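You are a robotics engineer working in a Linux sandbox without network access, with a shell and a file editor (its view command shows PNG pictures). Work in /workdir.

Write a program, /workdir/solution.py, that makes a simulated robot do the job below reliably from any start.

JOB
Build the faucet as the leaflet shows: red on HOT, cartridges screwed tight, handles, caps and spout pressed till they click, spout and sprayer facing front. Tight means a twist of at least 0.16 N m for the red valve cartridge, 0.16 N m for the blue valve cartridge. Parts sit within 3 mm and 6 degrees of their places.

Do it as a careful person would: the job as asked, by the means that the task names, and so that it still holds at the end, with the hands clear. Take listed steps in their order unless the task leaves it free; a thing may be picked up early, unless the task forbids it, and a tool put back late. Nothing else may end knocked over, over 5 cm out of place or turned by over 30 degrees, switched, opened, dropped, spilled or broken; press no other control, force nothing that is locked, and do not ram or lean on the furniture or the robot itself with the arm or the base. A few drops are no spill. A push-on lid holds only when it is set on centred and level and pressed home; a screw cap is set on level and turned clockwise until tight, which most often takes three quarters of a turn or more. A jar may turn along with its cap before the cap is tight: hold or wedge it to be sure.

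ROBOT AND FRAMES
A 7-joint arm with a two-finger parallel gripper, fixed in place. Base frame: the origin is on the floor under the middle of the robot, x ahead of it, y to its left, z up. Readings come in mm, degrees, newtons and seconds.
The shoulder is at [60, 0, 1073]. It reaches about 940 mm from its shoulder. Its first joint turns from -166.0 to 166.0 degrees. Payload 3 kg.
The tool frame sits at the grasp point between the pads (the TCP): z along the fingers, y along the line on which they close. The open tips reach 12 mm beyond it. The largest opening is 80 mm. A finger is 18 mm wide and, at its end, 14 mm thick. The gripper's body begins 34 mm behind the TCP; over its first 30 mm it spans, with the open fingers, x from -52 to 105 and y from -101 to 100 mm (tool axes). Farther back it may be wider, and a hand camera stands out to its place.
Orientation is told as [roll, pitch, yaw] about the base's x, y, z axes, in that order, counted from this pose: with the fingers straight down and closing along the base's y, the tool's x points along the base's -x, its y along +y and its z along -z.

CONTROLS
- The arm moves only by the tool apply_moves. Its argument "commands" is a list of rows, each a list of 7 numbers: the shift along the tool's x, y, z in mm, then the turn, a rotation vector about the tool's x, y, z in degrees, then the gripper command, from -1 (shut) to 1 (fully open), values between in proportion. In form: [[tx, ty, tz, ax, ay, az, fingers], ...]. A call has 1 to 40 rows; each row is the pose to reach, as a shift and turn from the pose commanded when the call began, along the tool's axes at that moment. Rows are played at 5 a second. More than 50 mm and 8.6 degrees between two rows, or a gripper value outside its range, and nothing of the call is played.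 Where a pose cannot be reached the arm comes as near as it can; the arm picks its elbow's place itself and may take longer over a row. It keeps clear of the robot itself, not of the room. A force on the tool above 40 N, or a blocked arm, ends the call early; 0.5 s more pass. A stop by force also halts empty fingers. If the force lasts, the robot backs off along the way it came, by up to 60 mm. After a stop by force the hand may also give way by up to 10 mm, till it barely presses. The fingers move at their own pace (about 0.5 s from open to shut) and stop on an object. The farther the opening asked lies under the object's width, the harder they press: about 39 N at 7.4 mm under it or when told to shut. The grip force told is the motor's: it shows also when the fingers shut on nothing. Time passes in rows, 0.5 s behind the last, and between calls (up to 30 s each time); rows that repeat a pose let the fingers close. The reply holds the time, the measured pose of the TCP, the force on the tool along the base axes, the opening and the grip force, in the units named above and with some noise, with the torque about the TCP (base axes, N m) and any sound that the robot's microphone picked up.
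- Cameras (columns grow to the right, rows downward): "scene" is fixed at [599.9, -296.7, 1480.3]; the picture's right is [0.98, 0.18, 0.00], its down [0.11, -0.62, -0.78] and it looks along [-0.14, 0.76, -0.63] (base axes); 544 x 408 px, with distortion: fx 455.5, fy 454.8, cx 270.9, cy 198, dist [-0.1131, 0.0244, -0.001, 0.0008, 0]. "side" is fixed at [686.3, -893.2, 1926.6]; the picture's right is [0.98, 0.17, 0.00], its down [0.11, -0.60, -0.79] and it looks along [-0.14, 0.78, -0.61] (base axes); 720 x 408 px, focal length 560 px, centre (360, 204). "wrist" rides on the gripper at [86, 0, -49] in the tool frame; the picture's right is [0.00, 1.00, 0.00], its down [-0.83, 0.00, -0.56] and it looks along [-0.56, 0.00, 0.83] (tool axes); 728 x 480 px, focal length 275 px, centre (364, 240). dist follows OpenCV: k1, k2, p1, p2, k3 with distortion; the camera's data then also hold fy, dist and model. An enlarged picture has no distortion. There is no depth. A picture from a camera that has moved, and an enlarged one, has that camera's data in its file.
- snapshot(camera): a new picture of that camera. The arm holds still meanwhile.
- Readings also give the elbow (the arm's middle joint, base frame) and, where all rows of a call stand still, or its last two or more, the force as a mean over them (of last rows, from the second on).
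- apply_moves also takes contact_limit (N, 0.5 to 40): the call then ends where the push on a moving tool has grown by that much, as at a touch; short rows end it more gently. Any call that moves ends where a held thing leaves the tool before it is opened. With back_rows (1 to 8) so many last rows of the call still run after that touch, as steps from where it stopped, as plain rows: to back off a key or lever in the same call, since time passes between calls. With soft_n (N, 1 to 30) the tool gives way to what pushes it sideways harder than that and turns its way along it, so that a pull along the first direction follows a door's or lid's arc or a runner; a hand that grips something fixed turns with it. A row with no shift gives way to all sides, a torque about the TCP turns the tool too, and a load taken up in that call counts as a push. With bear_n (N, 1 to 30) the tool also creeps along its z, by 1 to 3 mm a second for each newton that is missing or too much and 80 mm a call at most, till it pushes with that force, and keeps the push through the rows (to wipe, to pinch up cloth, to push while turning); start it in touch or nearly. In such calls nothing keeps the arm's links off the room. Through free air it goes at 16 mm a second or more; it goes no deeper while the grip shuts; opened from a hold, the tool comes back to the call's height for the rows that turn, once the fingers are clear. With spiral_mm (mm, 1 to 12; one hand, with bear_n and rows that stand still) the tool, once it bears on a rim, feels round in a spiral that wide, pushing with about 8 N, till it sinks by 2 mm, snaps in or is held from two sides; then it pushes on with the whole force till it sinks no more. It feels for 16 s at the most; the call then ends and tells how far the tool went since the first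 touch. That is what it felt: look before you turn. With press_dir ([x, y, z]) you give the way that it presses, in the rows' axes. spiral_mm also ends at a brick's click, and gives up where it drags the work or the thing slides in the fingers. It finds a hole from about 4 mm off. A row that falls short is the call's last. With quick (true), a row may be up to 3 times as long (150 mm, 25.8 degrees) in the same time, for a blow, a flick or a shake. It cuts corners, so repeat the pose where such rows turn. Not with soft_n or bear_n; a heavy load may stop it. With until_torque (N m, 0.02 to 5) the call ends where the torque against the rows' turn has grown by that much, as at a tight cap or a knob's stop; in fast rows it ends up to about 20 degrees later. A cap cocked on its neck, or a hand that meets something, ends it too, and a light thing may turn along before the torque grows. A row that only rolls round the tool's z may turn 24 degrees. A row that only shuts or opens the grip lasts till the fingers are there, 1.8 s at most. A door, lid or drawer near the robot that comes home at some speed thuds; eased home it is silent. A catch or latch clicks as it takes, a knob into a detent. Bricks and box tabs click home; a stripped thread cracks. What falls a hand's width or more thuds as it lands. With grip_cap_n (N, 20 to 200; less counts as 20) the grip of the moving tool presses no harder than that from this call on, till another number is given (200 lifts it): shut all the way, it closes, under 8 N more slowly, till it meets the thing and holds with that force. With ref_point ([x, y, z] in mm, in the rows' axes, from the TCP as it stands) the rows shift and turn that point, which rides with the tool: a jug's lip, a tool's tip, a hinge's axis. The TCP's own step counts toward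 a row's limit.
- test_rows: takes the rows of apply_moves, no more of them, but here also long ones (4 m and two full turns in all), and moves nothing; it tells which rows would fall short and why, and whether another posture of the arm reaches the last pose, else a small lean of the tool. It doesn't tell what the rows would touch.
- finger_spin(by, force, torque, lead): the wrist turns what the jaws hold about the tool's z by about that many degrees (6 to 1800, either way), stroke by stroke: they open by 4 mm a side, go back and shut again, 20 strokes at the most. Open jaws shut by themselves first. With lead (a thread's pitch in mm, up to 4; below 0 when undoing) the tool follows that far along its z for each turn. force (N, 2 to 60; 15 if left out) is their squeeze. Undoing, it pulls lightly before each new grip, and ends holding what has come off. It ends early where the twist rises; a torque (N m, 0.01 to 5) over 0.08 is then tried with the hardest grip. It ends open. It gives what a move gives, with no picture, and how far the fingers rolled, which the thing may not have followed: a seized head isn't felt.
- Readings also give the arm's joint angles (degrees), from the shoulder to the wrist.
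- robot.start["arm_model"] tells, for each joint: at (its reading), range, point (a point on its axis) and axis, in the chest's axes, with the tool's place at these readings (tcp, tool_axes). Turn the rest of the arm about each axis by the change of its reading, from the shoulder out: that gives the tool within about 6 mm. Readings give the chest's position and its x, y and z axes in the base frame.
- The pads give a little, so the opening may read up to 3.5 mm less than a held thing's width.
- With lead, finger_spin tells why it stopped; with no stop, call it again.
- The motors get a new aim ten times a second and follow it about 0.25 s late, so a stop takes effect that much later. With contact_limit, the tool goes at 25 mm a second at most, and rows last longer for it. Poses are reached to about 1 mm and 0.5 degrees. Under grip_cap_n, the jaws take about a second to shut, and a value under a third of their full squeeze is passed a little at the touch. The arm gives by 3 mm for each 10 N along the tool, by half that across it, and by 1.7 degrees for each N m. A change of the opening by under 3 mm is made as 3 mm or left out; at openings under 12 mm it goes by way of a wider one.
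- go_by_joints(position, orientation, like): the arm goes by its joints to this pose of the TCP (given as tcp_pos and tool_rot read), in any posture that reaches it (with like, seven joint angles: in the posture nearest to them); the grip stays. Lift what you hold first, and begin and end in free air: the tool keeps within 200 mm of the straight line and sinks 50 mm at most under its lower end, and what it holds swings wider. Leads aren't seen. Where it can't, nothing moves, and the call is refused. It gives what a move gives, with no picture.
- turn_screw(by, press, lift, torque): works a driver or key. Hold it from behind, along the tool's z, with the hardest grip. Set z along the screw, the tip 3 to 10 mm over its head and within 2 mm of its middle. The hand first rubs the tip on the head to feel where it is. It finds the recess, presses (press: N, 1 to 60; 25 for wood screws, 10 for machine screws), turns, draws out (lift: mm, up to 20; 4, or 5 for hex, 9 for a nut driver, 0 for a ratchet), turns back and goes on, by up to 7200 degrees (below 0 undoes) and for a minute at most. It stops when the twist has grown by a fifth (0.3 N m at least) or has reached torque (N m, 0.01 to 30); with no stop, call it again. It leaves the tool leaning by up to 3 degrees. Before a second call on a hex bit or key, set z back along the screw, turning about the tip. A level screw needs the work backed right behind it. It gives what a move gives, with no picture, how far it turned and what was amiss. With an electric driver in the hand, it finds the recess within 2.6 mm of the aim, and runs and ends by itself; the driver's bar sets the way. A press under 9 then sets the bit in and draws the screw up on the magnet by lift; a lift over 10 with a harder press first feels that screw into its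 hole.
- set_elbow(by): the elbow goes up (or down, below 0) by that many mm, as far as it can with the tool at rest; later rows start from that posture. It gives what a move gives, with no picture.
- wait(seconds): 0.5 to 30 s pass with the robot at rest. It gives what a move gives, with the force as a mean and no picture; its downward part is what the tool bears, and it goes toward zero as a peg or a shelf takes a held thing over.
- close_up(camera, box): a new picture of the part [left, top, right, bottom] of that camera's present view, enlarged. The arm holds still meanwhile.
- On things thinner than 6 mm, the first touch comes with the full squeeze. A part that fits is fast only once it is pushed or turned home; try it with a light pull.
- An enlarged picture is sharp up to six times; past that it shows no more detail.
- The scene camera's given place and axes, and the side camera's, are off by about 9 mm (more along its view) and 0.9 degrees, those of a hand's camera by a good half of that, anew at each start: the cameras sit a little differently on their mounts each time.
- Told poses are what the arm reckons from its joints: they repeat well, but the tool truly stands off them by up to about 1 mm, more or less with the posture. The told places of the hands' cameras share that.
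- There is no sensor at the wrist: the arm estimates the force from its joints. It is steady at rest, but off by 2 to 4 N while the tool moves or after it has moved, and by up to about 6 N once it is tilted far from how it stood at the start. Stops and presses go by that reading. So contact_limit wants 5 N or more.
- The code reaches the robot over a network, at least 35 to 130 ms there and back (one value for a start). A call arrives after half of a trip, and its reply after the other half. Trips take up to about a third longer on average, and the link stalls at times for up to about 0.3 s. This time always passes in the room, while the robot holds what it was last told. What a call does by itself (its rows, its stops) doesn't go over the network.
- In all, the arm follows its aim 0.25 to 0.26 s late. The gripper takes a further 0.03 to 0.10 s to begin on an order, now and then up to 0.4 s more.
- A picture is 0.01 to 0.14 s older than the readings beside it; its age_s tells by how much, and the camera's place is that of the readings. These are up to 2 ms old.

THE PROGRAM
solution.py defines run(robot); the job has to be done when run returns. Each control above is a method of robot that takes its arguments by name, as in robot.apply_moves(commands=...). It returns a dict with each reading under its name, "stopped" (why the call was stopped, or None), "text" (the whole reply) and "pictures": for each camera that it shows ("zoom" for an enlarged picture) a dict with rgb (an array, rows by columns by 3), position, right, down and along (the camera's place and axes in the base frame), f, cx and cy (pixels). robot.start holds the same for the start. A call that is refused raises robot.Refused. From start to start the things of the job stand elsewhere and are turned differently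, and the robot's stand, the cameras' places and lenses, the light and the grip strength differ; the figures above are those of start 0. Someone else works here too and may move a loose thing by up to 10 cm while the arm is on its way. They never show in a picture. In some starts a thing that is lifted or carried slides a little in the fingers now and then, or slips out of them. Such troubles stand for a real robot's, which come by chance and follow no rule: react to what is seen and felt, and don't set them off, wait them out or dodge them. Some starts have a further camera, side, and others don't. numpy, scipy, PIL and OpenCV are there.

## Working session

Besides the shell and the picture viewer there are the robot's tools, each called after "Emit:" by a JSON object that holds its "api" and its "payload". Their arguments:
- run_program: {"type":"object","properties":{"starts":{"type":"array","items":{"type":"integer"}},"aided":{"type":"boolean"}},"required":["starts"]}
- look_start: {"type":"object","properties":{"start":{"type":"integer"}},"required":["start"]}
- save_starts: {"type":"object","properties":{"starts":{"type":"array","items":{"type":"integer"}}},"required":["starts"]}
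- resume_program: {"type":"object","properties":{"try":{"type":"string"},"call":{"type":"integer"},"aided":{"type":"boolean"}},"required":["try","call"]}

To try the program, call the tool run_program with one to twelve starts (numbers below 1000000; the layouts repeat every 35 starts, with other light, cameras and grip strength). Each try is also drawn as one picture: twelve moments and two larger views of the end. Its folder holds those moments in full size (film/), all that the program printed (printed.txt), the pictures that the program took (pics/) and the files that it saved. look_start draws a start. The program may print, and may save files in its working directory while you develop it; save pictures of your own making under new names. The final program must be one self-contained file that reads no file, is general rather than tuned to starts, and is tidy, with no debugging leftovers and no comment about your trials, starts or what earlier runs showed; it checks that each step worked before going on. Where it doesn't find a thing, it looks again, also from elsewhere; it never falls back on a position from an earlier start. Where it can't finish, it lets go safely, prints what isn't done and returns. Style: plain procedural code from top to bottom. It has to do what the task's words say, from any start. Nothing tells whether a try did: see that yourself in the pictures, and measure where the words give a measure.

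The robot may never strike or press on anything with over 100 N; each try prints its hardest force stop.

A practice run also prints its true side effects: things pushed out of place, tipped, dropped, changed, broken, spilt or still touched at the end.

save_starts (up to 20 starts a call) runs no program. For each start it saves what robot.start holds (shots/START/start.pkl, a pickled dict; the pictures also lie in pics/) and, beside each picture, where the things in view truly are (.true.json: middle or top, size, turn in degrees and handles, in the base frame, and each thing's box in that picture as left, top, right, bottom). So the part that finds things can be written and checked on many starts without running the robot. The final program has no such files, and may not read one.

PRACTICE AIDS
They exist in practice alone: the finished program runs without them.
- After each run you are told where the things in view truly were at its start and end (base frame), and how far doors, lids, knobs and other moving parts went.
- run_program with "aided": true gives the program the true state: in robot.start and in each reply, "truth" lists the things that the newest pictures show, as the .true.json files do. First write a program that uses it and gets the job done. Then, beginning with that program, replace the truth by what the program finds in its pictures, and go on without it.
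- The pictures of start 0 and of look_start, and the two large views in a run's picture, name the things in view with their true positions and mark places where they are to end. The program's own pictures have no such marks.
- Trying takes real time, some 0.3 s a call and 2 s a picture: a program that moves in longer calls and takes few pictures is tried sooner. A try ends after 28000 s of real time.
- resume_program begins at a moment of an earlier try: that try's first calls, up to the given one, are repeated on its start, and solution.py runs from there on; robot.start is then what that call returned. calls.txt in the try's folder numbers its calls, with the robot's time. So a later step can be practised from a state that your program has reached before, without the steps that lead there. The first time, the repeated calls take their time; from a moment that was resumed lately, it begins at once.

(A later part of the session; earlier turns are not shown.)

```bash
cd /workdir && sed -n 420,860p solution.py
```

```text
    darkness = tints[..., DARK]
    ground = cv2.morphologyEx(cv2.medianBlur(darkness, 5), cv2.MORPH_OPEN, np.ones((61, 61), np.uint8))
    excess = tints - np.median(tints[darkness < np.percentile(darkness, 40)], 0)
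    excess[..., DARK] = darkness - ground
    excess[..., RED] -= 0.7 * np.maximum(excess[..., BRASS], 0)
    sure = np.clip((excess - [0.35, 0.15, 0.2, 0.3]) / [0.4, 0.25, 0.25, 0.25], 0, 1)
    sure = cv2.dilate(sure.astype(np.float32), np.ones((spread, spread), np.uint8))
    return sure * view['clear'][..., None], view['clear'].astype(np.float32)


def grid(frame, half_x, half_y, z):
    x, y = np.meshgrid(np.arange(-half_x, half_x, CELL), np.arange(-half_y, half_y, CELL), indexing='ij')
    return point_of(frame, np.dstack([x, y, z + 0 * x]))


def mosaic(views, images, points):
    """The mean over the views of what their (image, weight) pairs show at a grid of points."""
    total = count = 0
    for view, (image, weight) in zip(views, images):
        at = (project(view, points)[0] - 0.5).astype(np.float32)
        total = total + cv2.remap(image, at, None, cv2.INTER_LINEAR)
        count = count + cv2.remap(weight, at, None, cv2.INTER_LINEAR)[..., None]
    return total, count


def carve(views, frame, half_x, half_y, heights, spread=1):
    """A volume that tells for each cell how well the views agree on each tint there."""
    images = [marks(view, spread) for view in views]
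    points = np.array([grid(frame, half_x, half_y, z) for z in heights])
    layers = [mosaic(views, images, layer) for layer in points]
    cells = np.array([(total / np.maximum(count, 2)) ** 2 for total, count in layers])
    return dict(cells=cells, points=points, frame=frame, bottom=heights[0])


def search(volume, shape, stances, count):
    """The likeliest poses of a shape in the volume. A stance is a rotation with the height of the origin."""
    rows = skin(shape, 3, 4, 25)
    rows = rows[rows[:, 3] < PLAIN]
    tints = rows[:, 3].astype(int)
    shares = (1 / np.bincount(tints)[tints] / len(set(tints))).astype(np.float32)
    centre = rows[:, :3].mean(0) * [1, 1, 0] + [0, 0, (rows[:, 2].min() + rows[:, 2].max()) / 2]
    pad = int(np.linalg.norm(rows[:, :3] - centre, axis=1).max() / CELL) + 2
    cells = {tint: np.pad(volume['cells'][..., tint], ((0, 0), (pad, pad), (pad, pad))) for tint in set(tints)}
    layers, width, depth = volume['cells'].shape[:3]
    peaks = []
    for rot, height in stances:
        offsets = np.round(((rows[:, :3] - centre) @ rot.T)[:, :2] / CELL).astype(int) + pad
        heights = rows[:, :3] @ rot[2] + height - volume['bottom']
        levels = np.clip(np.round(heights / LAYER), 0, layers - 1).astype(int)
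        score = sum(share * cells[tint][level, i:i + width, j:j + depth]
                    for share, tint, level, (i, j) in zip(shares, tints, levels, offsets))
        score = cv2.GaussianBlur(score, (0, 0), 0.8)
        for _ in range(count):
            i, j = np.unravel_index(score.argmax(), score.shape)
            turned = volume['frame'][1] @ rot
            place = volume['points'][0, i, j] + UP * (height - volume['bottom']) - (turned @ centre) * [1, 1, 0]
            peaks.append((score[i, j], (place, turned), place + turned @ centre))
            score[max(0, i - 8):i + 9, max(0, j - 8):j + 9] = 0
    chosen = []
    for score, pose, middle in sorted(peaks, key=lambda peak: -peak[0]):
        alike = [angle_between(pose[1][:, 1], other[1][:, 1]) + angle_between(pose[1][:, 2], other[1][:, 2]) < 30
                 for other, near in chosen if np.linalg.norm(middle - near) < 25]
        if score > 0.1 and not any(alike) and len(alike) < 4 and len(chosen) < count:
            chosen.append((pose, middle))
    return [pose for pose, _ in chosen]


def find_body(views, frame, shape):
    """The pose of the faucet body, with what is built on it so far, or None."""
    volume = carve(views, frame, 520, 320, np.arange(-24, 132, LAYER), 7)
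    deck = [solid([(0, 26, DARK), (28, 26, DARK), (28, 38, DARK), (0, 38, DARK)], (x, 0, 0)) for x in (-85, 15)]
    stances = [(yawed(yaw), height) for yaw in range(0, 360, 4) for height in (-24, -12, 0, 12, 24)]
    guesses = search(volume, [piece for piece in shape if piece['at'][1] == 0] + deck, stances, 6)
    fits = [fit(shape, pose, views, (8, 8, 8, 0, 0, 3), (14, 10, 7, 5, 4), (0, 0, 40)) for pose in guesses]
    pose, score = max(fits, key=lambda found: found[1], default=(None, 0))
    return pose if score > 0.16 else None


def find_board(views, body):
    """The pose of the kit board's top: its grey rectangle on the warmer table, y away from the robot."""
    images = [((view['tints'] - np.median(view['tints'], (0, 1))) * view['clear'][..., None], view['clear'])
              for view in views]
    images = [(image.astype(np.float32), weight.astype(np.float32)) for image, weight in images]
    best = (-1, None)
    for yaw in np.arange(-40, 40, 1.5):
        frame = (body[0], yawed(bearing_of(body[0]) - 90 + yaw))
        points = grid(frame, 600, 340, -4)
        total, count = mosaic(views, images, points)
        grey = total[..., BLUE] / np.maximum(count[..., 0], 0.1)
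        score = 0
        for axis, half, length in ((0, 420, 330), (1, 165, 840)):
            rise = np.clip(np.roll(grey, -2, axis) - np.roll(grey, 2, axis), -0.04, 0.04)
            rise = cv2.blur(rise, (length // CELL, 1) if axis == 0 else (1, length // CELL)) * length
            score = score + np.roll(rise, half // CELL, axis) - np.roll(rise, -(half // CELL), axis)
        score[np.linalg.norm(points - body[0], axis=2) > 170] = -1
        if score.max() > best[0]:
            best = score.max(), (points[np.unravel_index(score.argmax(), score.shape)] + 4 * UP, frame[1])
    return best[1]


def stances_of(kind, way):
    """The ways in which a kind of part may stand upright, lie, or rest askew against something."""
    if way == 'upright':
        step, tilts, rolls = (360 if kind['round'] else 6), [0], [0]
    elif kind['round']:
        step, tilts, rolls = 30, ([90] if way == 'lying' else [45, 135]), [0]
    elif way == 'lying':
        step, tilts, rolls = 6, [90], [0, 180]
    elif kind is SPOUT:
        step, tilts, rolls = 12, [65, 78, 90, 105], [-20, 0, 20, 160, 180, 200]
    else:
        step, tilts, rolls = 15, [55, 73, 90, 107, 125], range(0, 360, 60)
    rots = [yawed(yaw) @ turn([0, tilt, 0]) @ yawed(roll)
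            for yaw, tilt, roll in product(range(0, 360, step), tilts, rolls)]
    rots += [turn([180, 0, 0])] if kind['round'] and way == 'lying' else []
    return [(rot, -(kind['skin'] @ rot[2]).min()) for rot in rots]


def nearest_views(views, point, count):
    seen = [view for view in views if in_sight(view, project(view, point[None])[0])[0]]
    return sorted(seen, key=lambda view: project(view, point)[1] / view['f'])[:count]


def refit(kind, pose, views, reaches):
    """Fits a loose part that may lean any way."""
    slack = (8, 8, 3, 3, 3, 10) if not kind['round'] and pose[1][2, 2] > 0.98 else (8, 8, 5, 12, 12, 12)
    return fit(kind['shape'], pose, views, slack, reaches, kind['middle'])


def middle_of(thing):
    return point_of(thing['pose'], thing['kind']['middle'])


def likely_poses(kind, volume, views, count, levels):
    """Fitted poses of a kind with their scores; the search ends once so many clear ones are found."""
    found, clear = [], []
    for way in ('upright', 'lying', 'askew') if len(levels) > 1 else ('upright', 'lying'):
        if len(clear) < count:
            stances = [(rot, height + level) for rot, height in stances_of(kind, way) for level in levels]
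            for guess in search(volume, kind['shape'], stances, (4 if way == 'upright' else 10) + 2 * len(levels)):
                middle = point_of(guess, kind['middle'])
                if len(clear) < count and all(np.linalg.norm(middle - other) > 22 for other in clear):
                    pose, score = refit(kind, guess, nearest_views(views, middle, 4), (12, 9, 6, 4, 3, 2.5))
                    score += 0.1 * (pose[1][2, 2] > 0.98)
                    if score > 0.35:
                        found.append((pose, score))
                    if score > 0.8:
                        clear.append(point_of(pose, kind['middle']))
    return found


def still_there(thing, views):
    kind, near = thing['kind'], nearest_views(views, middle_of(thing), 4)
    pose, score = fit(kind['shape'], thing['pose'], near, (2, 2, 2, 1, 1, 1), (4, 3, 2.5), kind['middle'])
    return score > 0.5 and max(apart(pose, thing['pose'])) < 4


def is_near(thing, others):
    return any(np.linalg.norm(middle_of(thing) - middle_of(other)) < 17 for other in others)


def find_parts(views, volume, wanted, kept, refuted, levels):
    """Things (kind and pose) for as many of the wanted kinds as the views show, beginning with the kept ones.

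    levels are the heights over the board on which the things may rest.
    """
    things, missing = [], [kind['name'] for kind in wanted]
    for rank in range(-1, 5):
        kinds = {kind['name']: kind for kind in wanted if kind['rank'] == rank and kind['name'] in missing}
        found = [dict(kind=kind, pose=pose, score=score, rise=50) for name, kind in kinds.items()
                 for pose, score in likely_poses(kind, volume, views, missing.count(name) + len(refuted), levels)]
        for thing in kept if rank < 0 else sorted(found, key=lambda each: -each['score']):
            barred = things + [other for other in refuted if other['kind'] is thing['kind']]
            if thing['kind']['name'] in missing and not is_near(thing, barred):
                things.append(thing)
                missing.remove(thing['kind']['name'])
                blank(volume, blocks_of(thing['kind']['shape'], thing['pose']))
    return things


def blank(volume, blocks):
    """Takes what the blocks explain out of the volume."""
    lit = volume['cells'].max(3) > 0.02
    lit[lit] = gaps(volume['points'][lit], blocks) < 7
    volume['cells'][lit] = 0


# ---------------------------------------------------------------- room and reach

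SHOULDER = np.array([60., 0., 1073.])
TOOL_DOWN = np.diag([-1., 1., -1.])
GAP = 6          # between an open finger and the part
APPROACH = 45    # the straight way in to a grasp
SWING_RISE = 6   # how far a tall part is lifted to be swung in its stand
REAR = 192       # from the board's middle to the nearest place where the leaflet may begin

# The kit board's stands: x, y, radius, height.
STANDS = [(-240, 80, 13, 14), (240, 80, 13, 14), (-350, 120, 20, 34), (340, 100, 15, 20)]

# Balls (x, y, z, radius) round the palm, the camera and the wrist, in the tool's frame.
PALM = np.array([(x, y, -34, 4) for x in (-21, 0, 21) for y in np.linspace(-100, 100, 11)]
                + [(0, y, -72, 36) for y in np.linspace(-72, 72, 5)] + [(-36, y, -60, 23) for y in (-25, 0, 25)]
                + [(92, 0, -63, 23), (70, 0, -78, 19), (45, 0, -88, 19)] + [(0, -50, -128, 36), (0, -78, -126, 32)]
                + [(0, 0, z, 51) for z in (-135, -170, -210, -250)])

# Balls (back from the wrist, to its left, radius) round the forearm.
FOREARM = np.array([(0, 0, 58), (0, 80, 58), (70, 85, 46), (135, 65, 49), (200, 20, 62), (270, 0, 62)])


def bearing_of(point):
    return np.degrees(np.arctan2(point[1], point[0] - SHOULDER[0]))


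def radius_of(point):
    return np.hypot(point[0] - SHOULDER[0], point[1])


def at_bearing(bearing, radius, height):
    return SHOULDER * [1, 1, 0] + yawed(bearing) @ [radius, 0, height]


def pointing(yaw, tilt=0):
    """The fingers down with the camera looking towards yaw; a tilt below 0 lifts its view."""
    return yawed(yaw) @ TOOL_DOWN @ turn([0, tilt, 0])


def backed(pose, by):
    return shifted(pose, -by * pose[1][:, 2])


def hand_balls(opening):
    profile = (0, 12), (14, 12), (0, 0), (14, 0), (0, -15), (18, -15), (26, -26)
    finger = [(x, y, z, 0) for x in (-9, 9) for y, z in profile] + [(0, 7, z, 7) for z in (5, -6, -17)]
    finger = np.array(finger) + [0, opening / 2, 0, 0]
    return np.vstack([finger, finger * [1, -1, 1, 1], PALM])


def block(pose, middle, half, radius=0):
    """An obstacle: a box whose upright edges are grown by a radius, so also a cylinder."""
    return np.r_[point_of(pose, middle), pose[1].ravel(), half, radius]


def blocks_of(shape, pose):
    blocks = []
    for piece in shape:
        for bottom, top, radius in piece['drums']:
            blocks.append(block(chain(pose, (piece['at'], piece['axes'].T)), (0, 0, (top + bottom) / 2),
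                                (0, 0, (top - bottom) / 2), radius))
    return blocks


def body_blocks(shape, body):
    slab, deck = block(body, (0, 0, 11.2), (175, 55, 11.2)), block(body, (POST, 0, 29), (100, 0, 7.3), 31)
    return [slab, deck] + blocks_of(shape, body)


def board_blocks(board, rear):
    """The board with its stands, the table under it, the leaflet that leans behind rear and the wall on the left."""
    leaflet = chain(board, (np.array([0, rear, -12]), turn([-25, 0, 0])))
    return ([block(board, (0, 0, -6), (420, 165, 6)), block(board, (0, 150, -62), (900, 370, 50)),
             block(leaflet, (15, 20, 150), (435, 20, 150)), block(board, (-650, 0, 300), (100, 900, 600))]
            + [block(board, (x, y, height / 2), (0, 0, height / 2), radius) for x, y, radius, height in STANDS])


def gaps(points, blocks):
    """How far each point is from the nearest block, below 0 inside one; exact up to 60 mm."""
    flat, nearest = points.reshape(-1, 3), np.full(points.size // 3, 125.)
    for each in blocks:
        near = np.flatnonzero(((flat - each[:3]) ** 2).sum(1) < (np.linalg.norm(each[12:15]) + each[15] + 125) ** 2)
        x, y, z = (abs((flat[near] - each[:3]) @ each[3:12].reshape(3, 3)) - each[12:15]).T
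        side = np.hypot(np.maximum(x, 0), np.maximum(y, 0)) + np.minimum(np.maximum(x, y), 0) - each[15]
        gap = np.hypot(np.maximum(side, 0), np.maximum(z, 0)) + np.minimum(np.maximum(side, z), 0)
        nearest[near] = np.minimum(nearest[near], gap)
    return nearest.reshape(points.shape[:-1])


def postures(places, rots):
    """How the arm stands at tool poses: points on its forearm, its stretch, and its last three joints' angles."""
    along = rots[:, :, 2]
    flange = places - 207 * along
    forearm = unit(flange - SHOULDER) - 0.6 * UP
    for _ in range(3):
        out = unit(forearm - along * (forearm * along).sum(1, keepdims=True))
        wrist = flange - 88 * out
        span = np.linalg.norm(wrist - SHOULDER, axis=1, keepdims=True)
        ahead = unit(wrist - SHOULDER)
        above = unit(UP - ahead * ahead[:, 2:])
        bend = np.arccos(np.clip((392.8 ** 2 + span ** 2 - 326.6 ** 2) / (2 * 392.8 * span), -1, 1))
        forearm = ahead * np.cos(bend + 0.211) - above * np.sin(bend + 0.211)
    upward = ahead * np.sin(bend + 0.211) + above * np.cos(bend + 0.211)
    links = wrist[:, None] - FOREARM[:, :1] * forearm[:, None] + FOREARM[:, 1:2] * np.cross(out, along)[:, None]
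    twist = np.degrees(np.arctan2((along * np.cross(ahead, above)).sum(1), -(along * upward).sum(1)))
    pitch = np.degrees(np.arccos(np.clip((along * forearm).sum(1), -1, 1)))
    roll = np.degrees(np.arctan2((out * rots[:, :, 1]).sum(1), -(out * rots[:, :, 0]).sum(1)))
    return links, span[:, 0], twist, pitch, (roll + 225) % 360 - 225


def strain(places, rots, balls, blocks):
    """How awkward each tool pose is for the arm and the room round it; infinite where it can't be taken."""
    links, span, twist, pitch, roll = postures(places, rots)
    cost = np.maximum(span - 690, 0) * 0.6 + np.maximum(25 - pitch, 0) + np.maximum(abs(roll + 45) - 135, 0) * 0.4
    able = (span < 714) & (span > 240) & (abs(twist) < 115) & (pitch > 10) & (pitch < 150) & (abs(roll + 45) < 156)
    cost[~able] = np.inf
    points = places[able, None] + balls[:, :3] @ rots[able].transpose(0, 2, 1)
    room = np.c_[gaps(points, blocks) - balls[:, 3], gaps(links[able], blocks) - FOREARM[:, 2]]
    tight = np.maximum(1 - room / (14 + np.r_[balls[:, 3], FOREARM[:, 2]] ** 0.5 * 4), 0) ** 2
    least = room.min(1, initial=99)
    squeeze = 2 * tight.sum(1) + 20 * tight.max(1, initial=0) + 150 * np.maximum(1.5 - least, 0)
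    cost[able] += np.where(least < 0, np.inf, squeeze)
    return cost


def strain_of(poses, balls, blocks):
    return strain(np.array([pose[0] for pose in poses]), np.array([pose[1] for pose in poses]), balls, blocks)


# ---------------------------------------------------------------- choosing grasps

def round_grasps(height, ways):
    """Rows of tool poses all round a part's axis, one for each way: a lean, a skew and how far aside and back."""
    rows = []
    for lean, skew, aside, back in ways:
        rots = [pointing(spin, lean) @ yawed(skew) for spin in range(0, 360, 15)]
        cost = abs(back - 3) * (1.5 + 2 * abs(np.sin(np.radians(lean)))) + 3 * abs(aside)
        rows.append(([(height * UP + rot @ [aside, 0, -back], rot) for rot in rots], cost))
    return rows


def spout_grasps():
    spots = [(arc_point(angle), turn([angle, 0, 0]), abs(angle - 60) * 0.15) for angle in np.arange(7.5, 175, 15)]
    spots += [(height * UP, np.eye(3), 15) for height in (100, 130)]
    leans = np.r_[-142.5:-30:7.5, 37.5:150:7.5]
    ways = list(product(range(0, 360, 30), leans, [1])) + list(product((0, 180), leans, [4.5]))
    return [([backed((place, tube @ pointing(spin, lean)), back)],
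             cost + abs(abs(lean) - 90) / 10 + abs(spin % 180 - 90) * 0.3 + back)
            for place, tube, cost in spots for spin, lean, back in ways]


def sprayer_grasps():
    ways = list(product([95], (90, 270), range(-60, 61, 5), [3]))
    ways += product((50, 65, 80), range(0, 360, 15), np.r_[-120:-30:7.5, 37.5:121:7.5], (1, 5))
    return [([backed((height * UP, pointing(spin, lean)), back)], 0 if height == 95 else 10 + back)
            for height, spin, lean, back in ways]


def make_grip(kind, width, rows, exact):
    """Tool poses in a part's frame that close on one width, in rows that hold it alike, with a cost for each row."""
    places, rots = (np.array([[pose[i] for pose in row] for row, _ in rows]) for i in (0, 1))
    balls = hand_balls(width + 2 * GAP)
    points = places[:, :1] + balls[:, :3] @ rots[:, 0].transpose(0, 2, 1)
    free = (gaps(points, blocks_of(kind['shape'], (np.zeros(3), np.eye(3)))) - balls[:, 3]).min(1) > 1.5
    own = np.array([cost for _, cost in rows]) + (0 if exact else 40)
    return dict(width=width, exact=exact, places=places[free], rots=rots[free], own=own[free])


def round_grips(kind):
    width, length = kind['width'], kind['skin'][:, 2].max()
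    square = [(lean, 0, 0, back) for lean, back in product(np.arange(-180, 180, 7.5), (0.5, 3, 5.5, 8, 10.5))
              if back * abs(np.sin(np.radians(lean))) < 6.5]
    grips = [make_grip(kind, width, round_grasps(kind['middle'][2], square), True)]
    for skew in (0, 30, 60, 90):
        ways = product(np.r_[-120:-59:15, 60:121:15], {skew, -skew}, (-4, 0, 4), (width / 5, width / 5 + 3))
        height = length / 2 if skew else kind['middle'][2]
        grips.append(make_grip(kind, yawed(skew)[0] @ [width, -length, 0], round_grasps(height, ways), False))
    if 'stem' in kind:
        grips.append(make_grip(kind, kind['stem'][1], round_grasps(kind['stem'][0], square[::2]), False))
    return grips


def grips_of(kind):
    """The exact grip with which a kind of part is fitted, and after it the rough ones that serve only to move it."""
    if 'grips' not in kind and kind['round']:
        kind['grips'] = round_grips(kind)
    elif 'grips' not in kind:
        kind['grips'] = [make_grip(kind, kind['width'], spout_grasps() if kind is SPOUT else sprayer_grasps(), True)]
    return kind['grips']


def roofed(places, rots, balls, blocks):
    """At which tool poses something overhangs the hand, so that it can't rise straight up."""
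    posts = [block((each[:3], np.eye(3)), (0, 0, -60), (0, 0, 60), each[15]) for each in blocks
             if not each[12:14].any() and each[2] > places[:, 2].min(initial=np.inf)]
    return (gaps(places[:, None] + balls[:, :3] @ rots.transpose(0, 2, 1), posts) < balls[:, 3] + 1).any(1)


def stop_costs(width, places, rots, rise, blocks):
    """The cost of tool poses at which a part is taken or left, with the ways back along the tool and up."""
    lean = np.degrees(np.arccos(np.clip(-rots[:, 2, 2], -1, 1)))
    cost = 0.25 * lean + 0.004 * lean ** 2 + 10 * np.maximum(lean - 74, 0) + 0.02 * abs(postures(places, rots)[4])
    cost[lean > 88] = np.inf
    balls = hand_balls(width + 2 * GAP)
    for back, up, weight in ((0, 0, 1), (1, 0, 0.3), (0, 1, 0.3), (0.5, 0, 0.01), (0, 0.5, 0.01)):
        left = np.isfinite(cost)
        stops = places[left] - back * APPROACH * rots[left, :, 2] + up * rise * UP, rots[left]
        cost[left] += weight * strain(*stops, balls, blocks)
        if back + up == 1:
            cost[left] += 80 * roofed(*stops, balls, blocks)
    return cost


def grasp_costs(grip, pose, rise, blocks):
    places, rots = point_of(pose, grip['places']).reshape(-1, 3), (pose[1] @ grip['rots']).reshape(-1, 3, 3)
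    return stop_costs(grip['width'], places, rots, rise, blocks).reshape(grip['places'].shape[:2])


def take_costs(grip, thing, blocks):
    return grasp_costs(grip, thing['pose'], thing['rise'], blocks) + grip['own'][:, None]


def site_costs(grip, site, blocks):
    return grasp_costs(grip, site['pose'], site['hover'], blocks).min(1)


def grasp_of(grip, row, column):
    return dict(width=grip['width'], exact=grip['exact'], pose=(grip['places'][row, column], grip['rots'][row, column]))


def home_site(kind, body, x, yaw=0):
    """Where a part goes on the body: its pose once it has slid down, and the rises over that to meet and to aim."""
    return dict(pose=chain(body, (np.array([x, 0, kind['rest']]), yawed(yaw))), x=x, final=yaw == 0, cost=0,
                entry=kind['entry'] - kind['rest'], hover=kind['hover'] - kind['rest'])


def board_sites(kind, board, blocks, stances):
    """Free spots on the board where a part may rest in one of the stances."""
    spots = point_of(board, [(x, y, 0) for x in range(-360, 361, 20) for y in range(-100, 121, 20)])
    merit = np.minimum(gaps(spots + 20 * UP, blocks[2:]), 100) - 0.1 * abs(radius_of(spots.T) - 560)
    sites = []
    for _ in range(3):
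        spot = spots[merit.argmax()]
        merit[np.linalg.norm(spots - spot, axis=1) < 130] = -999
        for rot, height in stances:
            pose = spot + height * UP - rot @ kind['middle'] * [1, 1, 0], rot
            points = point_of(pose, kind['skin'])
            on_board = (abs(point_of(inverse(board), points))[:, :2] < [420, 165]).all()
            if on_board and gaps(points, blocks[2:]).min() > 15:
                sites.append(dict(pose=pose, x=None, final=False, cost=40 * (rot[2, 2] < 0.5), hover=30))
    return sites


def plan_move(thing, sites, blocks, whim, then=()):
```

```bash
cd /workdir && sed -n 860,1330p solution.py
```

```text
def plan_move(thing, sites, blocks, whim, then=()):
    """The cheapest way to take a thing to one of the sites: its cost, the grasp and the site.

    whim is the size of random costs that make a second go differ from the first.
    then lists the sites of which one is to be reached by the next move.
    """
    grips = grips_of(thing['kind'])
    picks = [take_costs(grip, thing, blocks) for grip in (grips if then else grips[:1])]
    picks = [pick + whim * (np.random.random((len(pick), 1)) + np.random.random(pick.shape[1])) for pick in picks]
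    later = np.min([site_costs(grips[0], site, blocks) + site['cost'] for site in then] or [0], 0) + grips[0]['own']
    best = dict(cost=np.inf)
    for site in sites if any(np.isfinite(pick.min()) for pick in picks) else []:
        onward = min((site_costs(grips[0], site, blocks) + later).min(), 400) + 30 if then else 0
        for grip, pick in zip(grips, picks):
            costs = pick.min(1) + site['cost'] + onward
            left = costs < best['cost']
            costs[left] += site_costs(dict(grip, places=grip['places'][left], rots=grip['rots'][left]), site, blocks)
            row = costs.argmin()
            if costs[row] < best['cost']:
                best = dict(cost=costs[row], grasp=grasp_of(grip, row, pick[row].argmin()), site=site)
    return best


def swung(pose, pivot, angle):
    return pivot + yawed(angle) @ (pose[0] - pivot), yawed(angle) @ pose[1]


def plan_swing(thing, blocks, outcome):
    """The cheapest way to swing a tall part round in its stand; outcome gives the cost that follows from a pose."""
    kind = thing['kind']
    grip = grips_of(kind)[0]
    pivot = point_of(thing['pose'], kind['stand'] / 2 * UP)
    best = dict(cost=np.inf)
    for way in (30, -30):
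        costs = 0
        for angle in range(0, 7 * way, way):
            pose = swung(thing['pose'], pivot, angle)
            costs = np.maximum(costs, take_costs(grip, dict(pose=pose, rise=SWING_RISE), blocks)[:, 0])
            if not np.isfinite(costs.min()) or gaps(point_of(pose, kind['skin']), blocks[2:4]).min() < 8:
                break
            cost = costs.min() + abs(angle) / 10 + outcome(pose) if angle else np.inf
            if cost < best['cost']:
                best = dict(cost=cost, grasp=grasp_of(grip, costs.argmin(), 0), pivot=pivot, angle=angle)
    return best


# ---------------------------------------------------------------- choosing ways

def coordinates(pose, roll):
    """A tool pose as position, yaw and lean, with the yaw wound as the wrist's roll has it."""
    lean = swing(-UP, pose[1][:, 2])
    yaw = turn_of(lean.T @ pose[1] @ TOOL_DOWN)[2]
    near = bearing_of(pose[0]) - roll
    return np.r_[pose[0], (yaw - near + 180) % 360 - 180 + near, turn_of(lean)]


def through(stations, step):
    """Tool poses along straight lines through stations, given as coordinates."""
    poses = []
    for a, b in zip(stations, stations[1:]):
        distance, angle = np.linalg.norm((b - a)[:3]), abs(b - a)[3] + np.linalg.norm((b - a)[4:])
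        count = int(np.ceil(max(distance / step, angle / 7.5)))
        poses += [(q[:3], turn(q[4:]) @ pointing(q[3])) for q in np.linspace(a, b, count + 1)[1:]]
    return poses


def way_out(station, balls, blocks):
    """A station beside the given one, or that itself, from which the hand can rise freely."""
    def hardship(side):
        over = np.r_[side[:2], side[2] + 60, side[3:]]
        top = np.r_[at_bearing(bearing_of(side), min(radius_of(side), 680), side[2] + 210), side[3:]]
        return strain_of(through([station, side, over, top], 12), balls, blocks).max()

    steps = [np.r_[yawed(angle) @ [length, 0, 15], 0, 0, 0, 0]
             for length in (35, 70, 110) for angle in range(0, 360, 45)]
    return min([station] + [station + step for step in steps], key=hardship)


def best_way(ends, inner, balls, blocks, loaded):
    """The stations of a clear way between the ends that rises from the inner stations, low and short where that can be.

    With a load, ways that lead high or towards the table's edge cost more, since the load might fall.
    """
    far = max(radius_of(q) for q in inner)
    radii = [far] + [radius for radius in (720, 680, 610, 540, 495, 450) if radius < far]
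    ways = [(0.05 * rise + 0.02 * (far - radius) + loaded * (rise ** 2 + (far - radius) ** 2) / 1500, rise, radius)
            for rise in (0, 35, 80, 140, 210, 290) for radius in radii]
    best = np.inf, None
    for detour, rise, radius in sorted(ways):
        if detour < best[0]:
            height = max(inner[0][2], inner[1][2]) + rise
            raised = [np.r_[q[:2], height, q[3:]] for q in inner]
            drawn = [np.r_[at_bearing(bearing_of(q), min(radius_of(q), radius), height), q[3:]] for q in inner]
            for middle in ([raised[0], *drawn, raised[1]], drawn):
                stations = [ends[0], inner[0], *middle, inner[1], ends[1]]
                poses = through(stations, 18)
                cost = strain_of(poses[1:] + poses[-1:], balls, blocks) if poses else np.zeros(1)
                best = min(best, (cost.max() + 0.1 * cost.sum() + detour, stations), key=lambda each: each[0])
    return best[1]


def plan_route(start, roll, goal, balls, blocks, loaded):
    """Tool poses from start to goal that keep clear of the blocks."""
    ends = [coordinates(start, roll), coordinates(goal, postures(goal[0][None], goal[1][None])[4][0])]
    stations = (best_way(ends, ends, balls, blocks, loaded)
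                or best_way(ends, [way_out(end, balls, blocks) for end in ends], balls, blocks, loaded))
    if not stations:
        raise Trouble('there is no clear way for the hand')
    return through(stations, 32)


# ---------------------------------------------------------------- moving the hand
# A job is a dict with the robot, its last readings and all that is known of the kit.

def note(job, reply):
    """Keeps a reply's readings and counts the clicks that it heard."""
    rot = Rotation.from_euler('xyz', reply['tool_rot'], degrees=True).as_matrix() @ TOOL_DOWN
    job.update(reading=reply, tool=(np.array(reply['tcp_pos'], float), rot))
    sounds = [text for text in reply['text'].splitlines() if text.startswith('heard')]
    job['snaps'] += sum('snap' in sound or 'click' in sound for sound in sounds)


def call(job, control, **arguments):
    """Runs a control and tells why it stopped early, if it did."""
    reply = getattr(job['robot'], control)(**arguments)
    note(job, reply)
    if job['held'] and reply['grip_width'] < 3:
        name, job['held'] = job['held']['kind']['name'], None
        raise Trouble(f'the {name} slipped out of the fingers')
    return reply['stopped']


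def play(job, poses, **options):
    """Moves the tool through poses, one a row, and tells why it stopped early, if it did."""
    while poses:
        rows = []
        for pose in poses[:40]:
            shift, rot = chain(inverse(job['tool']), pose)
            if np.linalg.norm(turn_of(rot)) > 150:
                break
            rows.append([*shift, *turn_of(rot), job['opening'] / 40 - 1])
        stopped = call(job, 'apply_moves', commands=np.array(rows).tolist(), **options)
        if stopped or 'bear_n' in options:
            return stopped
        if 'out of reach' in job['reading']['text'] and max(apart(job['tool'], poses[len(rows) - 1])) > 3:
            raise Trouble('the arm fell short')
        poses = poses[len(rows):]
        poses = line(job['tool'], poses[0], 32) + poses[1:] if poses else []
    return None


def line(start, goal, step):
    """Poses along the straight line to goal, at most a step apart."""
    distance, angle = apart(start, goal)
    shift, twist = goal[0] - start[0], turn_of(start[1].T @ goal[1])
    shares = np.linspace(0, 1, 2 + int(max(distance / step, angle / 7.5)))[1:]
    return [(start[0] + share * shift, start[1] @ turn(share * twist)) for share in shares]


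def follow(job, poses, **options):
    stopped = play(job, poses, **options)
    if stopped:
        raise Trouble(f'the hand was stopped: {stopped}')


def go(job, pose, step=15, **options):
    follow(job, line(job['tool'], pose, step), **options)


def close_in(job, goal, point, **options):
    """Comes down to goal, steering so that a point in the tool's frame comes in on its line.

    A joint shows its play whenever it turns round, so the hand keeps sinking while it is steered.
    """
    go(job, shifted(goal, 18 * UP), 8, **options)
    for left in np.arange(12, -1, -1.5):
        miss = point_of(goal, point) - point_of(job['tool'], point)
        if left < 12 and np.hypot(*miss[:2]) < 0.35:
            return go(job, shifted(job['tool'], miss[2] * UP), 3, **options)
        go(job, shifted(job['tool'], miss * [0.6, 0.6, 1] + left * UP), 3, **options)
    return None


def set_fingers(job, opening):
    if opening != job['opening']:
        job['opening'] = opening
        play(job, [job['tool']] * 2)


def bear(job, force, rows, **options):
    """Pushes straight down with a force for a while, then eases off."""
    play(job, [job['tool']] * rows, bear_n=force, press_dir=(-job['tool'][1][2]).tolist(), **options)
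    play(job, [shifted(job['tool'], 0.3 * (force - 3) * UP)] * 2)


def assembly(job):
    """The body's shape with all that is built on it."""
    return BODY + [piece for kind, x in job['built'] for piece in moved(kind['shape'], [x, 0, kind['home']])]


def obstacles(job, but=()):
    """All known blocks; the first four are the board, the table, the leaflet and the wall."""
    blocks = board_blocks(job['board'], job['rear']) if job['board'] else []
    blocks += body_blocks(assembly(job), job['body']) if job['body'] else []
    return blocks + [each for thing in job['things'] if not any(thing is other for other in but)
                     for each in blocks_of(thing['kind']['shape'], thing['pose'])]


def load_balls(job):
    """Balls round the hand and what it holds, in the tool's frame."""
    if not job['held']:
        return hand_balls(job['opening'])
    points = point_of(job['held']['pose'], skin(job['held']['kind']['shape'], 3, 6, 25)[:, :3])
    return np.vstack([hand_balls(job['reading']['grip_width']), np.c_[points, np.full(len(points), 4)]])


def raise_elbow(job):
    """Brings the elbow back over the line from the shoulder to the wrist, where the planning expects it."""
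    wrist = postures(job['tool'][0][None], job['tool'][1][None])[0][0, 0]
    aside = (job['reading']['elbow'] - SHOULDER) @ unit(np.cross(UP, wrist - SHOULDER))
    if abs(aside) > 60:
        call(job, 'set_elbow', by=150)


def travel(job, goal):
    """Takes the hand to a pose by a way that keeps clear of all that is known."""
    roll = job['reading']['joint angles'][6]
    follow(job, plan_route(job['tool'], roll, goal, load_balls(job), obstacles(job), bool(job['held'])))
    raise_elbow(job)


def high_station(job):
    bearing = bearing_of(job['tool'][0])
    return at_bearing(bearing, 500, 1120), pointing(bearing)


def unwind(job):
    """Takes the arm back to its usual posture if its first and third joints have wound up against each other."""
    if abs(job['reading']['joint angles'][2]) > 75:
        travel(job, high_station(job))
        bearing = bearing_of(job['tool'][0])
        with suppress(job['robot'].Refused):
            call(job, 'go_by_joints', position=job['tool'][0].tolist(), orientation=[0, 0, bearing],
                 like=[bearing, 0, 0, 120, 0, 60, 0])


# ---------------------------------------------------------------- looking

def look(job, point=None, size=0, name='wrist'):
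    """A view of a camera without the hand, enlarged to a ball round a point if one is given."""
    lens = job['lenses'][name]
    if point is None:
        picture = job['robot'].snapshot(camera=name)['pictures'][name]
    else:
        place, rot = chain(job['tool'] if name == 'wrist' else (np.zeros(3), np.eye(3)), lens['pose'])
        pixel, depth = project(dict(lens, place=place, axes=rot.T), point)
        half = lens['frame'] * np.clip(size * lens['f'] / depth / lens['frame'][1], 1 / 12, 1 / 2)
        pixel = np.clip(pixel, half, lens['frame'] - half)
        box = np.round(np.r_[pixel - half, pixel + half]).astype(int).tolist()
        picture = job['robot'].close_up(camera=name, box=box)['pictures']['zoom']
    balls = hand_balls(job['reading']['grip_width']) + [0, 0, 0, 0.7 if name == 'wrist' else 3]
    fingers, palm = balls[:-len(PALM)], balls[-len(PALM):]
    groups = [fingers[(fingers[:, 1] * side > 0) & (abs(fingers[:, 2] - z) < 16)] for side in (1, -1) for z in (0, -25)]
    groups += [palm[palm[:, 2] > -100], palm[palm[:, 2] < -100]] if name != 'wrist' else []
    groups = [np.c_[point_of(job['tool'], group[:, :3]), group[:, 3]] for group in groups]
    return screened(dict(make_view(picture, lens['mount']), tool=job['tool']), groups)


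def viewpoints(job, point, size, but=()):
    """Two tool poses from which the hand camera sees a ball round a point from different sides."""
    eye, axes = job['lenses']['wrist']['pose']
    poses, costs = [], []
    for yaw in range(-90, 181, 30):
        for tilt in (0, -15):
            for distance in np.array([125, 180, 250, 330]) + 1.2 * size:
                for off in (0, 18):
                    rot = pointing(bearing_of(point) + yaw, tilt)
                    poses.append((point - rot @ (eye + distance * turn([0, off, 0]) @ axes[:, 2]), rot))
                    costs.append(0.12 * distance + 0.03 * abs(yaw) + 0.2 * off)
    blocks = obstacles(job, but)
    costs = costs + 2 * strain_of(poses, load_balls(job) + [0, 0, 0, 12], obstacles(job))
    rays = np.array([point_of(pose, eye) for pose in poses]) - point
    if but:
        sight = point + rays[:, None] * np.linspace(0.2, 1, 16)[:, None]
        costs += np.maximum(25 - gaps(sight, blocks[2:]).min(1), 0)
    first = costs.argmin()
    second = (costs + np.maximum(50 - np.array([angle_between(ray, rays[first]) for ray in rays]), 0)).argmin()
    if not np.isfinite(costs[first]):
        raise Trouble('there is no place to look from')
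    return [poses[first], poses[second]]


def look_round(job, point, size, but=()):
    views = []
    for pose in viewpoints(job, point, size, but):
        travel(job, pose)
        views.append(look(job, point, size + 22))
    return views


def scan(job, stations):
    """Whole views from stations (bearing, radius, height, tilt), raised where something is in the way."""
    views = []
    for bearing, radius, height, tilt in stations:
        poses = [(at_bearing(bearing, radius - lift / 3, height + lift), pointing(bearing, tilt))
                 for lift in (0, 50, 100, 170)]
        free = np.isfinite(strain_of(poses, load_balls(job) + [0, 0, 0, 20], obstacles(job)))
        if free.any():
            travel(job, poses[free.argmax()])
            views.append(behind(look(job), [in_hand(job)] if job['held'] else []))
    return views


def in_hand(job):
    return dict(job['held'], pose=chain(job['tool'], job['held']['pose']))


def calibrate(job, body):
    """Fits the hand camera's mount, and the body with it, to close views from several sides; None if they disagree."""
    post = point_of(body, (POST, 0, 45))
    views = []
    for yaw, tilt, height in ((-90, 0, 150), (-30, -25, 140), (0, 20, 230), (40, -20, 200), (90, 15, 140)):
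        radius = min(radius_of(post) - 20, 700 - 3 * max(tilt, 0))
        rot = pointing(bearing_of(post) + yaw, tilt)
        high, low = ((at_bearing(bearing_of(post), radius, body[0][2] + z), rot) for z in (290, height))
        for pose in (shifted(job['tool'], (high[0][2] - job['tool'][0][2]) * UP), high, low):
            travel(job, pose)
        views.append(look(job, post, 120))
    go(job, high, 32)
    pose, score = fit(BODY, body, views, (8, 8, 8, 0, 0, 2), (12, 10, 8, 5, 3, 2, 1.2, 1),
                      mount_slack=(6, 6, 6, 0.6, 0.6, 0.6))
    return pose if score > 0.35 else None


def first_look(job):
    """Finds the body and the board on the table that the scene camera looks at, and calibrates the hand camera."""
    place, rot = job['lenses']['scene']['pose']
    bearing = bearing_of(place + rot[:, 2] * (750 - place[2]) / rot[2, 2])
    set_fingers(job, 80)
    go(job, shifted(job['tool'], max(1110 - job['tool'][0][2], 0) * UP), 32)
    for offset, radius in ((0, 390), (12, 480), (-45, 420), (45, 420)):
        job['lenses']['wrist']['mount'][:] = 0
        frame = at_bearing(bearing + offset, 620, 750), yawed(bearing + offset - 90)
        views = scan(job, [(bearing + offset + side, radius, 1110, -5) for side in (-30, -5, 20)])
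        body = find_body(views, frame, BODY)
        body = body and calibrate(job, body)
        if body:
            views += scan(job, far_stations(body))
            # The brass parts look alike from both ends; the holder and the dots tell which way round the body is.
            job['body'] = max((body, chain(body, (np.array([2. * POST, 0, 0]), yawed(180)))),
                              key=lambda pose: fit(BODY, pose, views, (0,) * 6, (3,))[1])
            job['board'] = find_board(views, job['body'])
            return views
    raise Trouble('the faucet body is not to be seen')


def far_stations(body):
    return [(bearing_of(body[0]) + side, min(radius_of(body[0]), 680) - 30, 1060, 0) for side in (20, 0, -20)]


def list_parts(job, views, refuted=()):
    """Replaces the list of loose things by what the views show, but for finds that a closer look has refuted."""
    wanted = [kind for kind, _ in STEPS[len(job['built']):]]
    if job['held']:
        del wanted[[kind is job['held']['kind'] for kind in wanted].index(True)]
    levels = (-3,) if job['surveys'] == 0 else (-12, 0, 22, 36)
    kept = [thing for thing in job['things'] if still_there(thing, views)]
    if job['surveys'] and job['surveys'] % 2 == 0:
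        # Every other time the dark assembly is left out of the views, since it can outweigh a dark part beside it.
        views = [behind(view, [dict(kind=dict(shape=assembly(job) + DECK), pose=job['body'])]) for view in views]
    volume = carve(views, shifted(job['board'], 40 * job['board'][1][:, 1]), 580, 272, np.arange(-12, 228, LAYER))
    blank(volume, body_blocks(assembly(job), job['body']))
    job['things'] = find_parts(views, volume, wanted, kept, refuted, levels)
    job['surveys'] += 1


def survey(job, refuted=()):
    """Looks over the whole board again, each time from somewhat different places."""
    bearing = bearing_of(job['board'][0]) + (0, 9, -9)[job['surveys'] % 3]
    stations = [(bearing + side, (390, 450, 420)[job['surveys'] % 3], 1090, 0) for side in (-32, 0, 32)]
    if not job['held']:
        set_fingers(job, 80)
    views = scan(job, stations + far_stations(job['body']))
    body, score = fit(assembly(job), job['body'], views, (1, 1, 0, 0, 0, 0.3), (4, 3))
    if score < 0.35 or max(apart(body, job['body'])) > 2:
        body = find_body(views, job['board'], assembly(job))
        if body is None:
            raise Trouble('the faucet body is not to be seen')
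        job['body'] = np.r_[body[0][:2], job['body'][0][2]], body[1]
        list_parts(job, views, refuted)
        measure_body(job)
    else:
        list_parts(job, views, refuted)


def firm_shape(job):
    """The assembly with edges only on the parts that have no play."""
    shape = list(BODY)
    for kind, x in job['built']:
        shape += moved(plain(kind['shape']) if kind['joint'] == 'loose' else kind['shape'], [x, 0, kind['home']])
    return shape


def measure_body(job):
    """Corrects the body's pose from close views of both its ends."""
    views = [view for x in (HOT, COLD) for view in look_round(job, point_of(job['body'], (x, 0, 60)), 70)]
    if job['held']:
        views = [behind(view, [in_hand(dict(job, tool=view['tool']))]) for view in views]
    job['body'] = fit(firm_shape(job), job['body'], views, (5, 5, 0, 0, 0, 2), (6, 4, 3, 2, 1.2))[0]


def unhidden(job, view, thing):
    """The view without what other loose things in front of this one hide."""
    depth = project(view, middle_of(thing))[1]
    return behind(view, [other for other in job['things'] if other is not thing
                         and project(view, point_of(other['pose'], other['kind']['skin']))[1].mean() < depth])


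def in_plain_view(job, view, thing):
    """Whether little stands between the camera and the thing's outline."""
    points = outline(thing['kind']['shape'], thing['pose'], view)[0]
    sight = points[:, None] + (camera(view)[0] - points)[:, None] * np.linspace(0.1, 1, 24)[:, None]
    return (gaps(sight, obstacles(job, [thing])[4:]).min(1) > 0).sum() > 0.7 * len(points)


def floats(job, thing, pose):
    """Whether a thing in this pose would rest on nothing, as a part that is only drawn on the leaflet seems to."""
    blocks = obstacles(job, [thing])
    return gaps(point_of(pose, thing['kind']['skin']), blocks[:2] + blocks[4:]).min() > 9


def end_for_end(kind, pose):
    return chain(pose, (2 * kind['middle'], turn([0, 180, 0])))


def fit_loose(kind, views, guesses):
    """The best fit of a loose part from the guesses, with its score."""
    best = guesses[0], 0
    for guess in guesses:
        if best[1] < 0.75:
            best = max(best, refit(kind, guess, views, (9, 6, 4, 2.5, 1.5)), key=lambda found: found[1])
    if 'stubby' in kind:
        # The outline fits either way round; the right way also explains the socket, wherever that shows.
        ends = best, refit(kind, end_for_end(kind, best[0]), views, (4, 2.5, 1.5))
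        edges = [sum(len(outline(kind['shape'], pose, view)[0]) for view in views) for pose, _ in ends]
        best = ends[np.argmax(np.sqrt(edges) * [score for _, score in ends])]
    pose, score = best
    if kind['round']:
        middle, axis = point_of(pose, kind['middle']), pose[1][:, 2]
        if angle_between(axis, UP) < 12:
            flat = fit(kind['shape'], (middle - kind['middle'], np.eye(3)), views, (3, 3, 3, 0, 0, 0), (3, 2, 1.5))
            pose, score = flat if flat[1] > score - 0.12 else best
        # With one of its cross axes level, a round part offers grasps whose fingers are level too.
        axis = pose[1][:, 2]
        level = unit(np.cross(UP, axis if abs(axis[2]) < 0.999 else pose[0] - SHOULDER))
        level = unit(level - axis * (level @ axis))
        pose = pose[0], np.array([np.cross(level, axis), level, axis]).T
    return pose, score


def rivals_of(kind):
    """The other kinds of round part that a round one might be taken for."""
    kinds = {each['name']: each for each, _ in STEPS if each['round'] and kind['round'] and each is not kind}
    return [each for each in kinds.values() if abs(each['width'] - kind['width']) < 2]


def inspect(job, thing):
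    """Corrects a loose thing's pose from two close views, and tells whether it is there and no other kind of part."""
    kind, middle = thing['kind'], middle_of(thing)
    set_fingers(job, 80)
    views = [unhidden(job, view, thing) for view in look_round(job, middle, kind['size'], [thing])]
```

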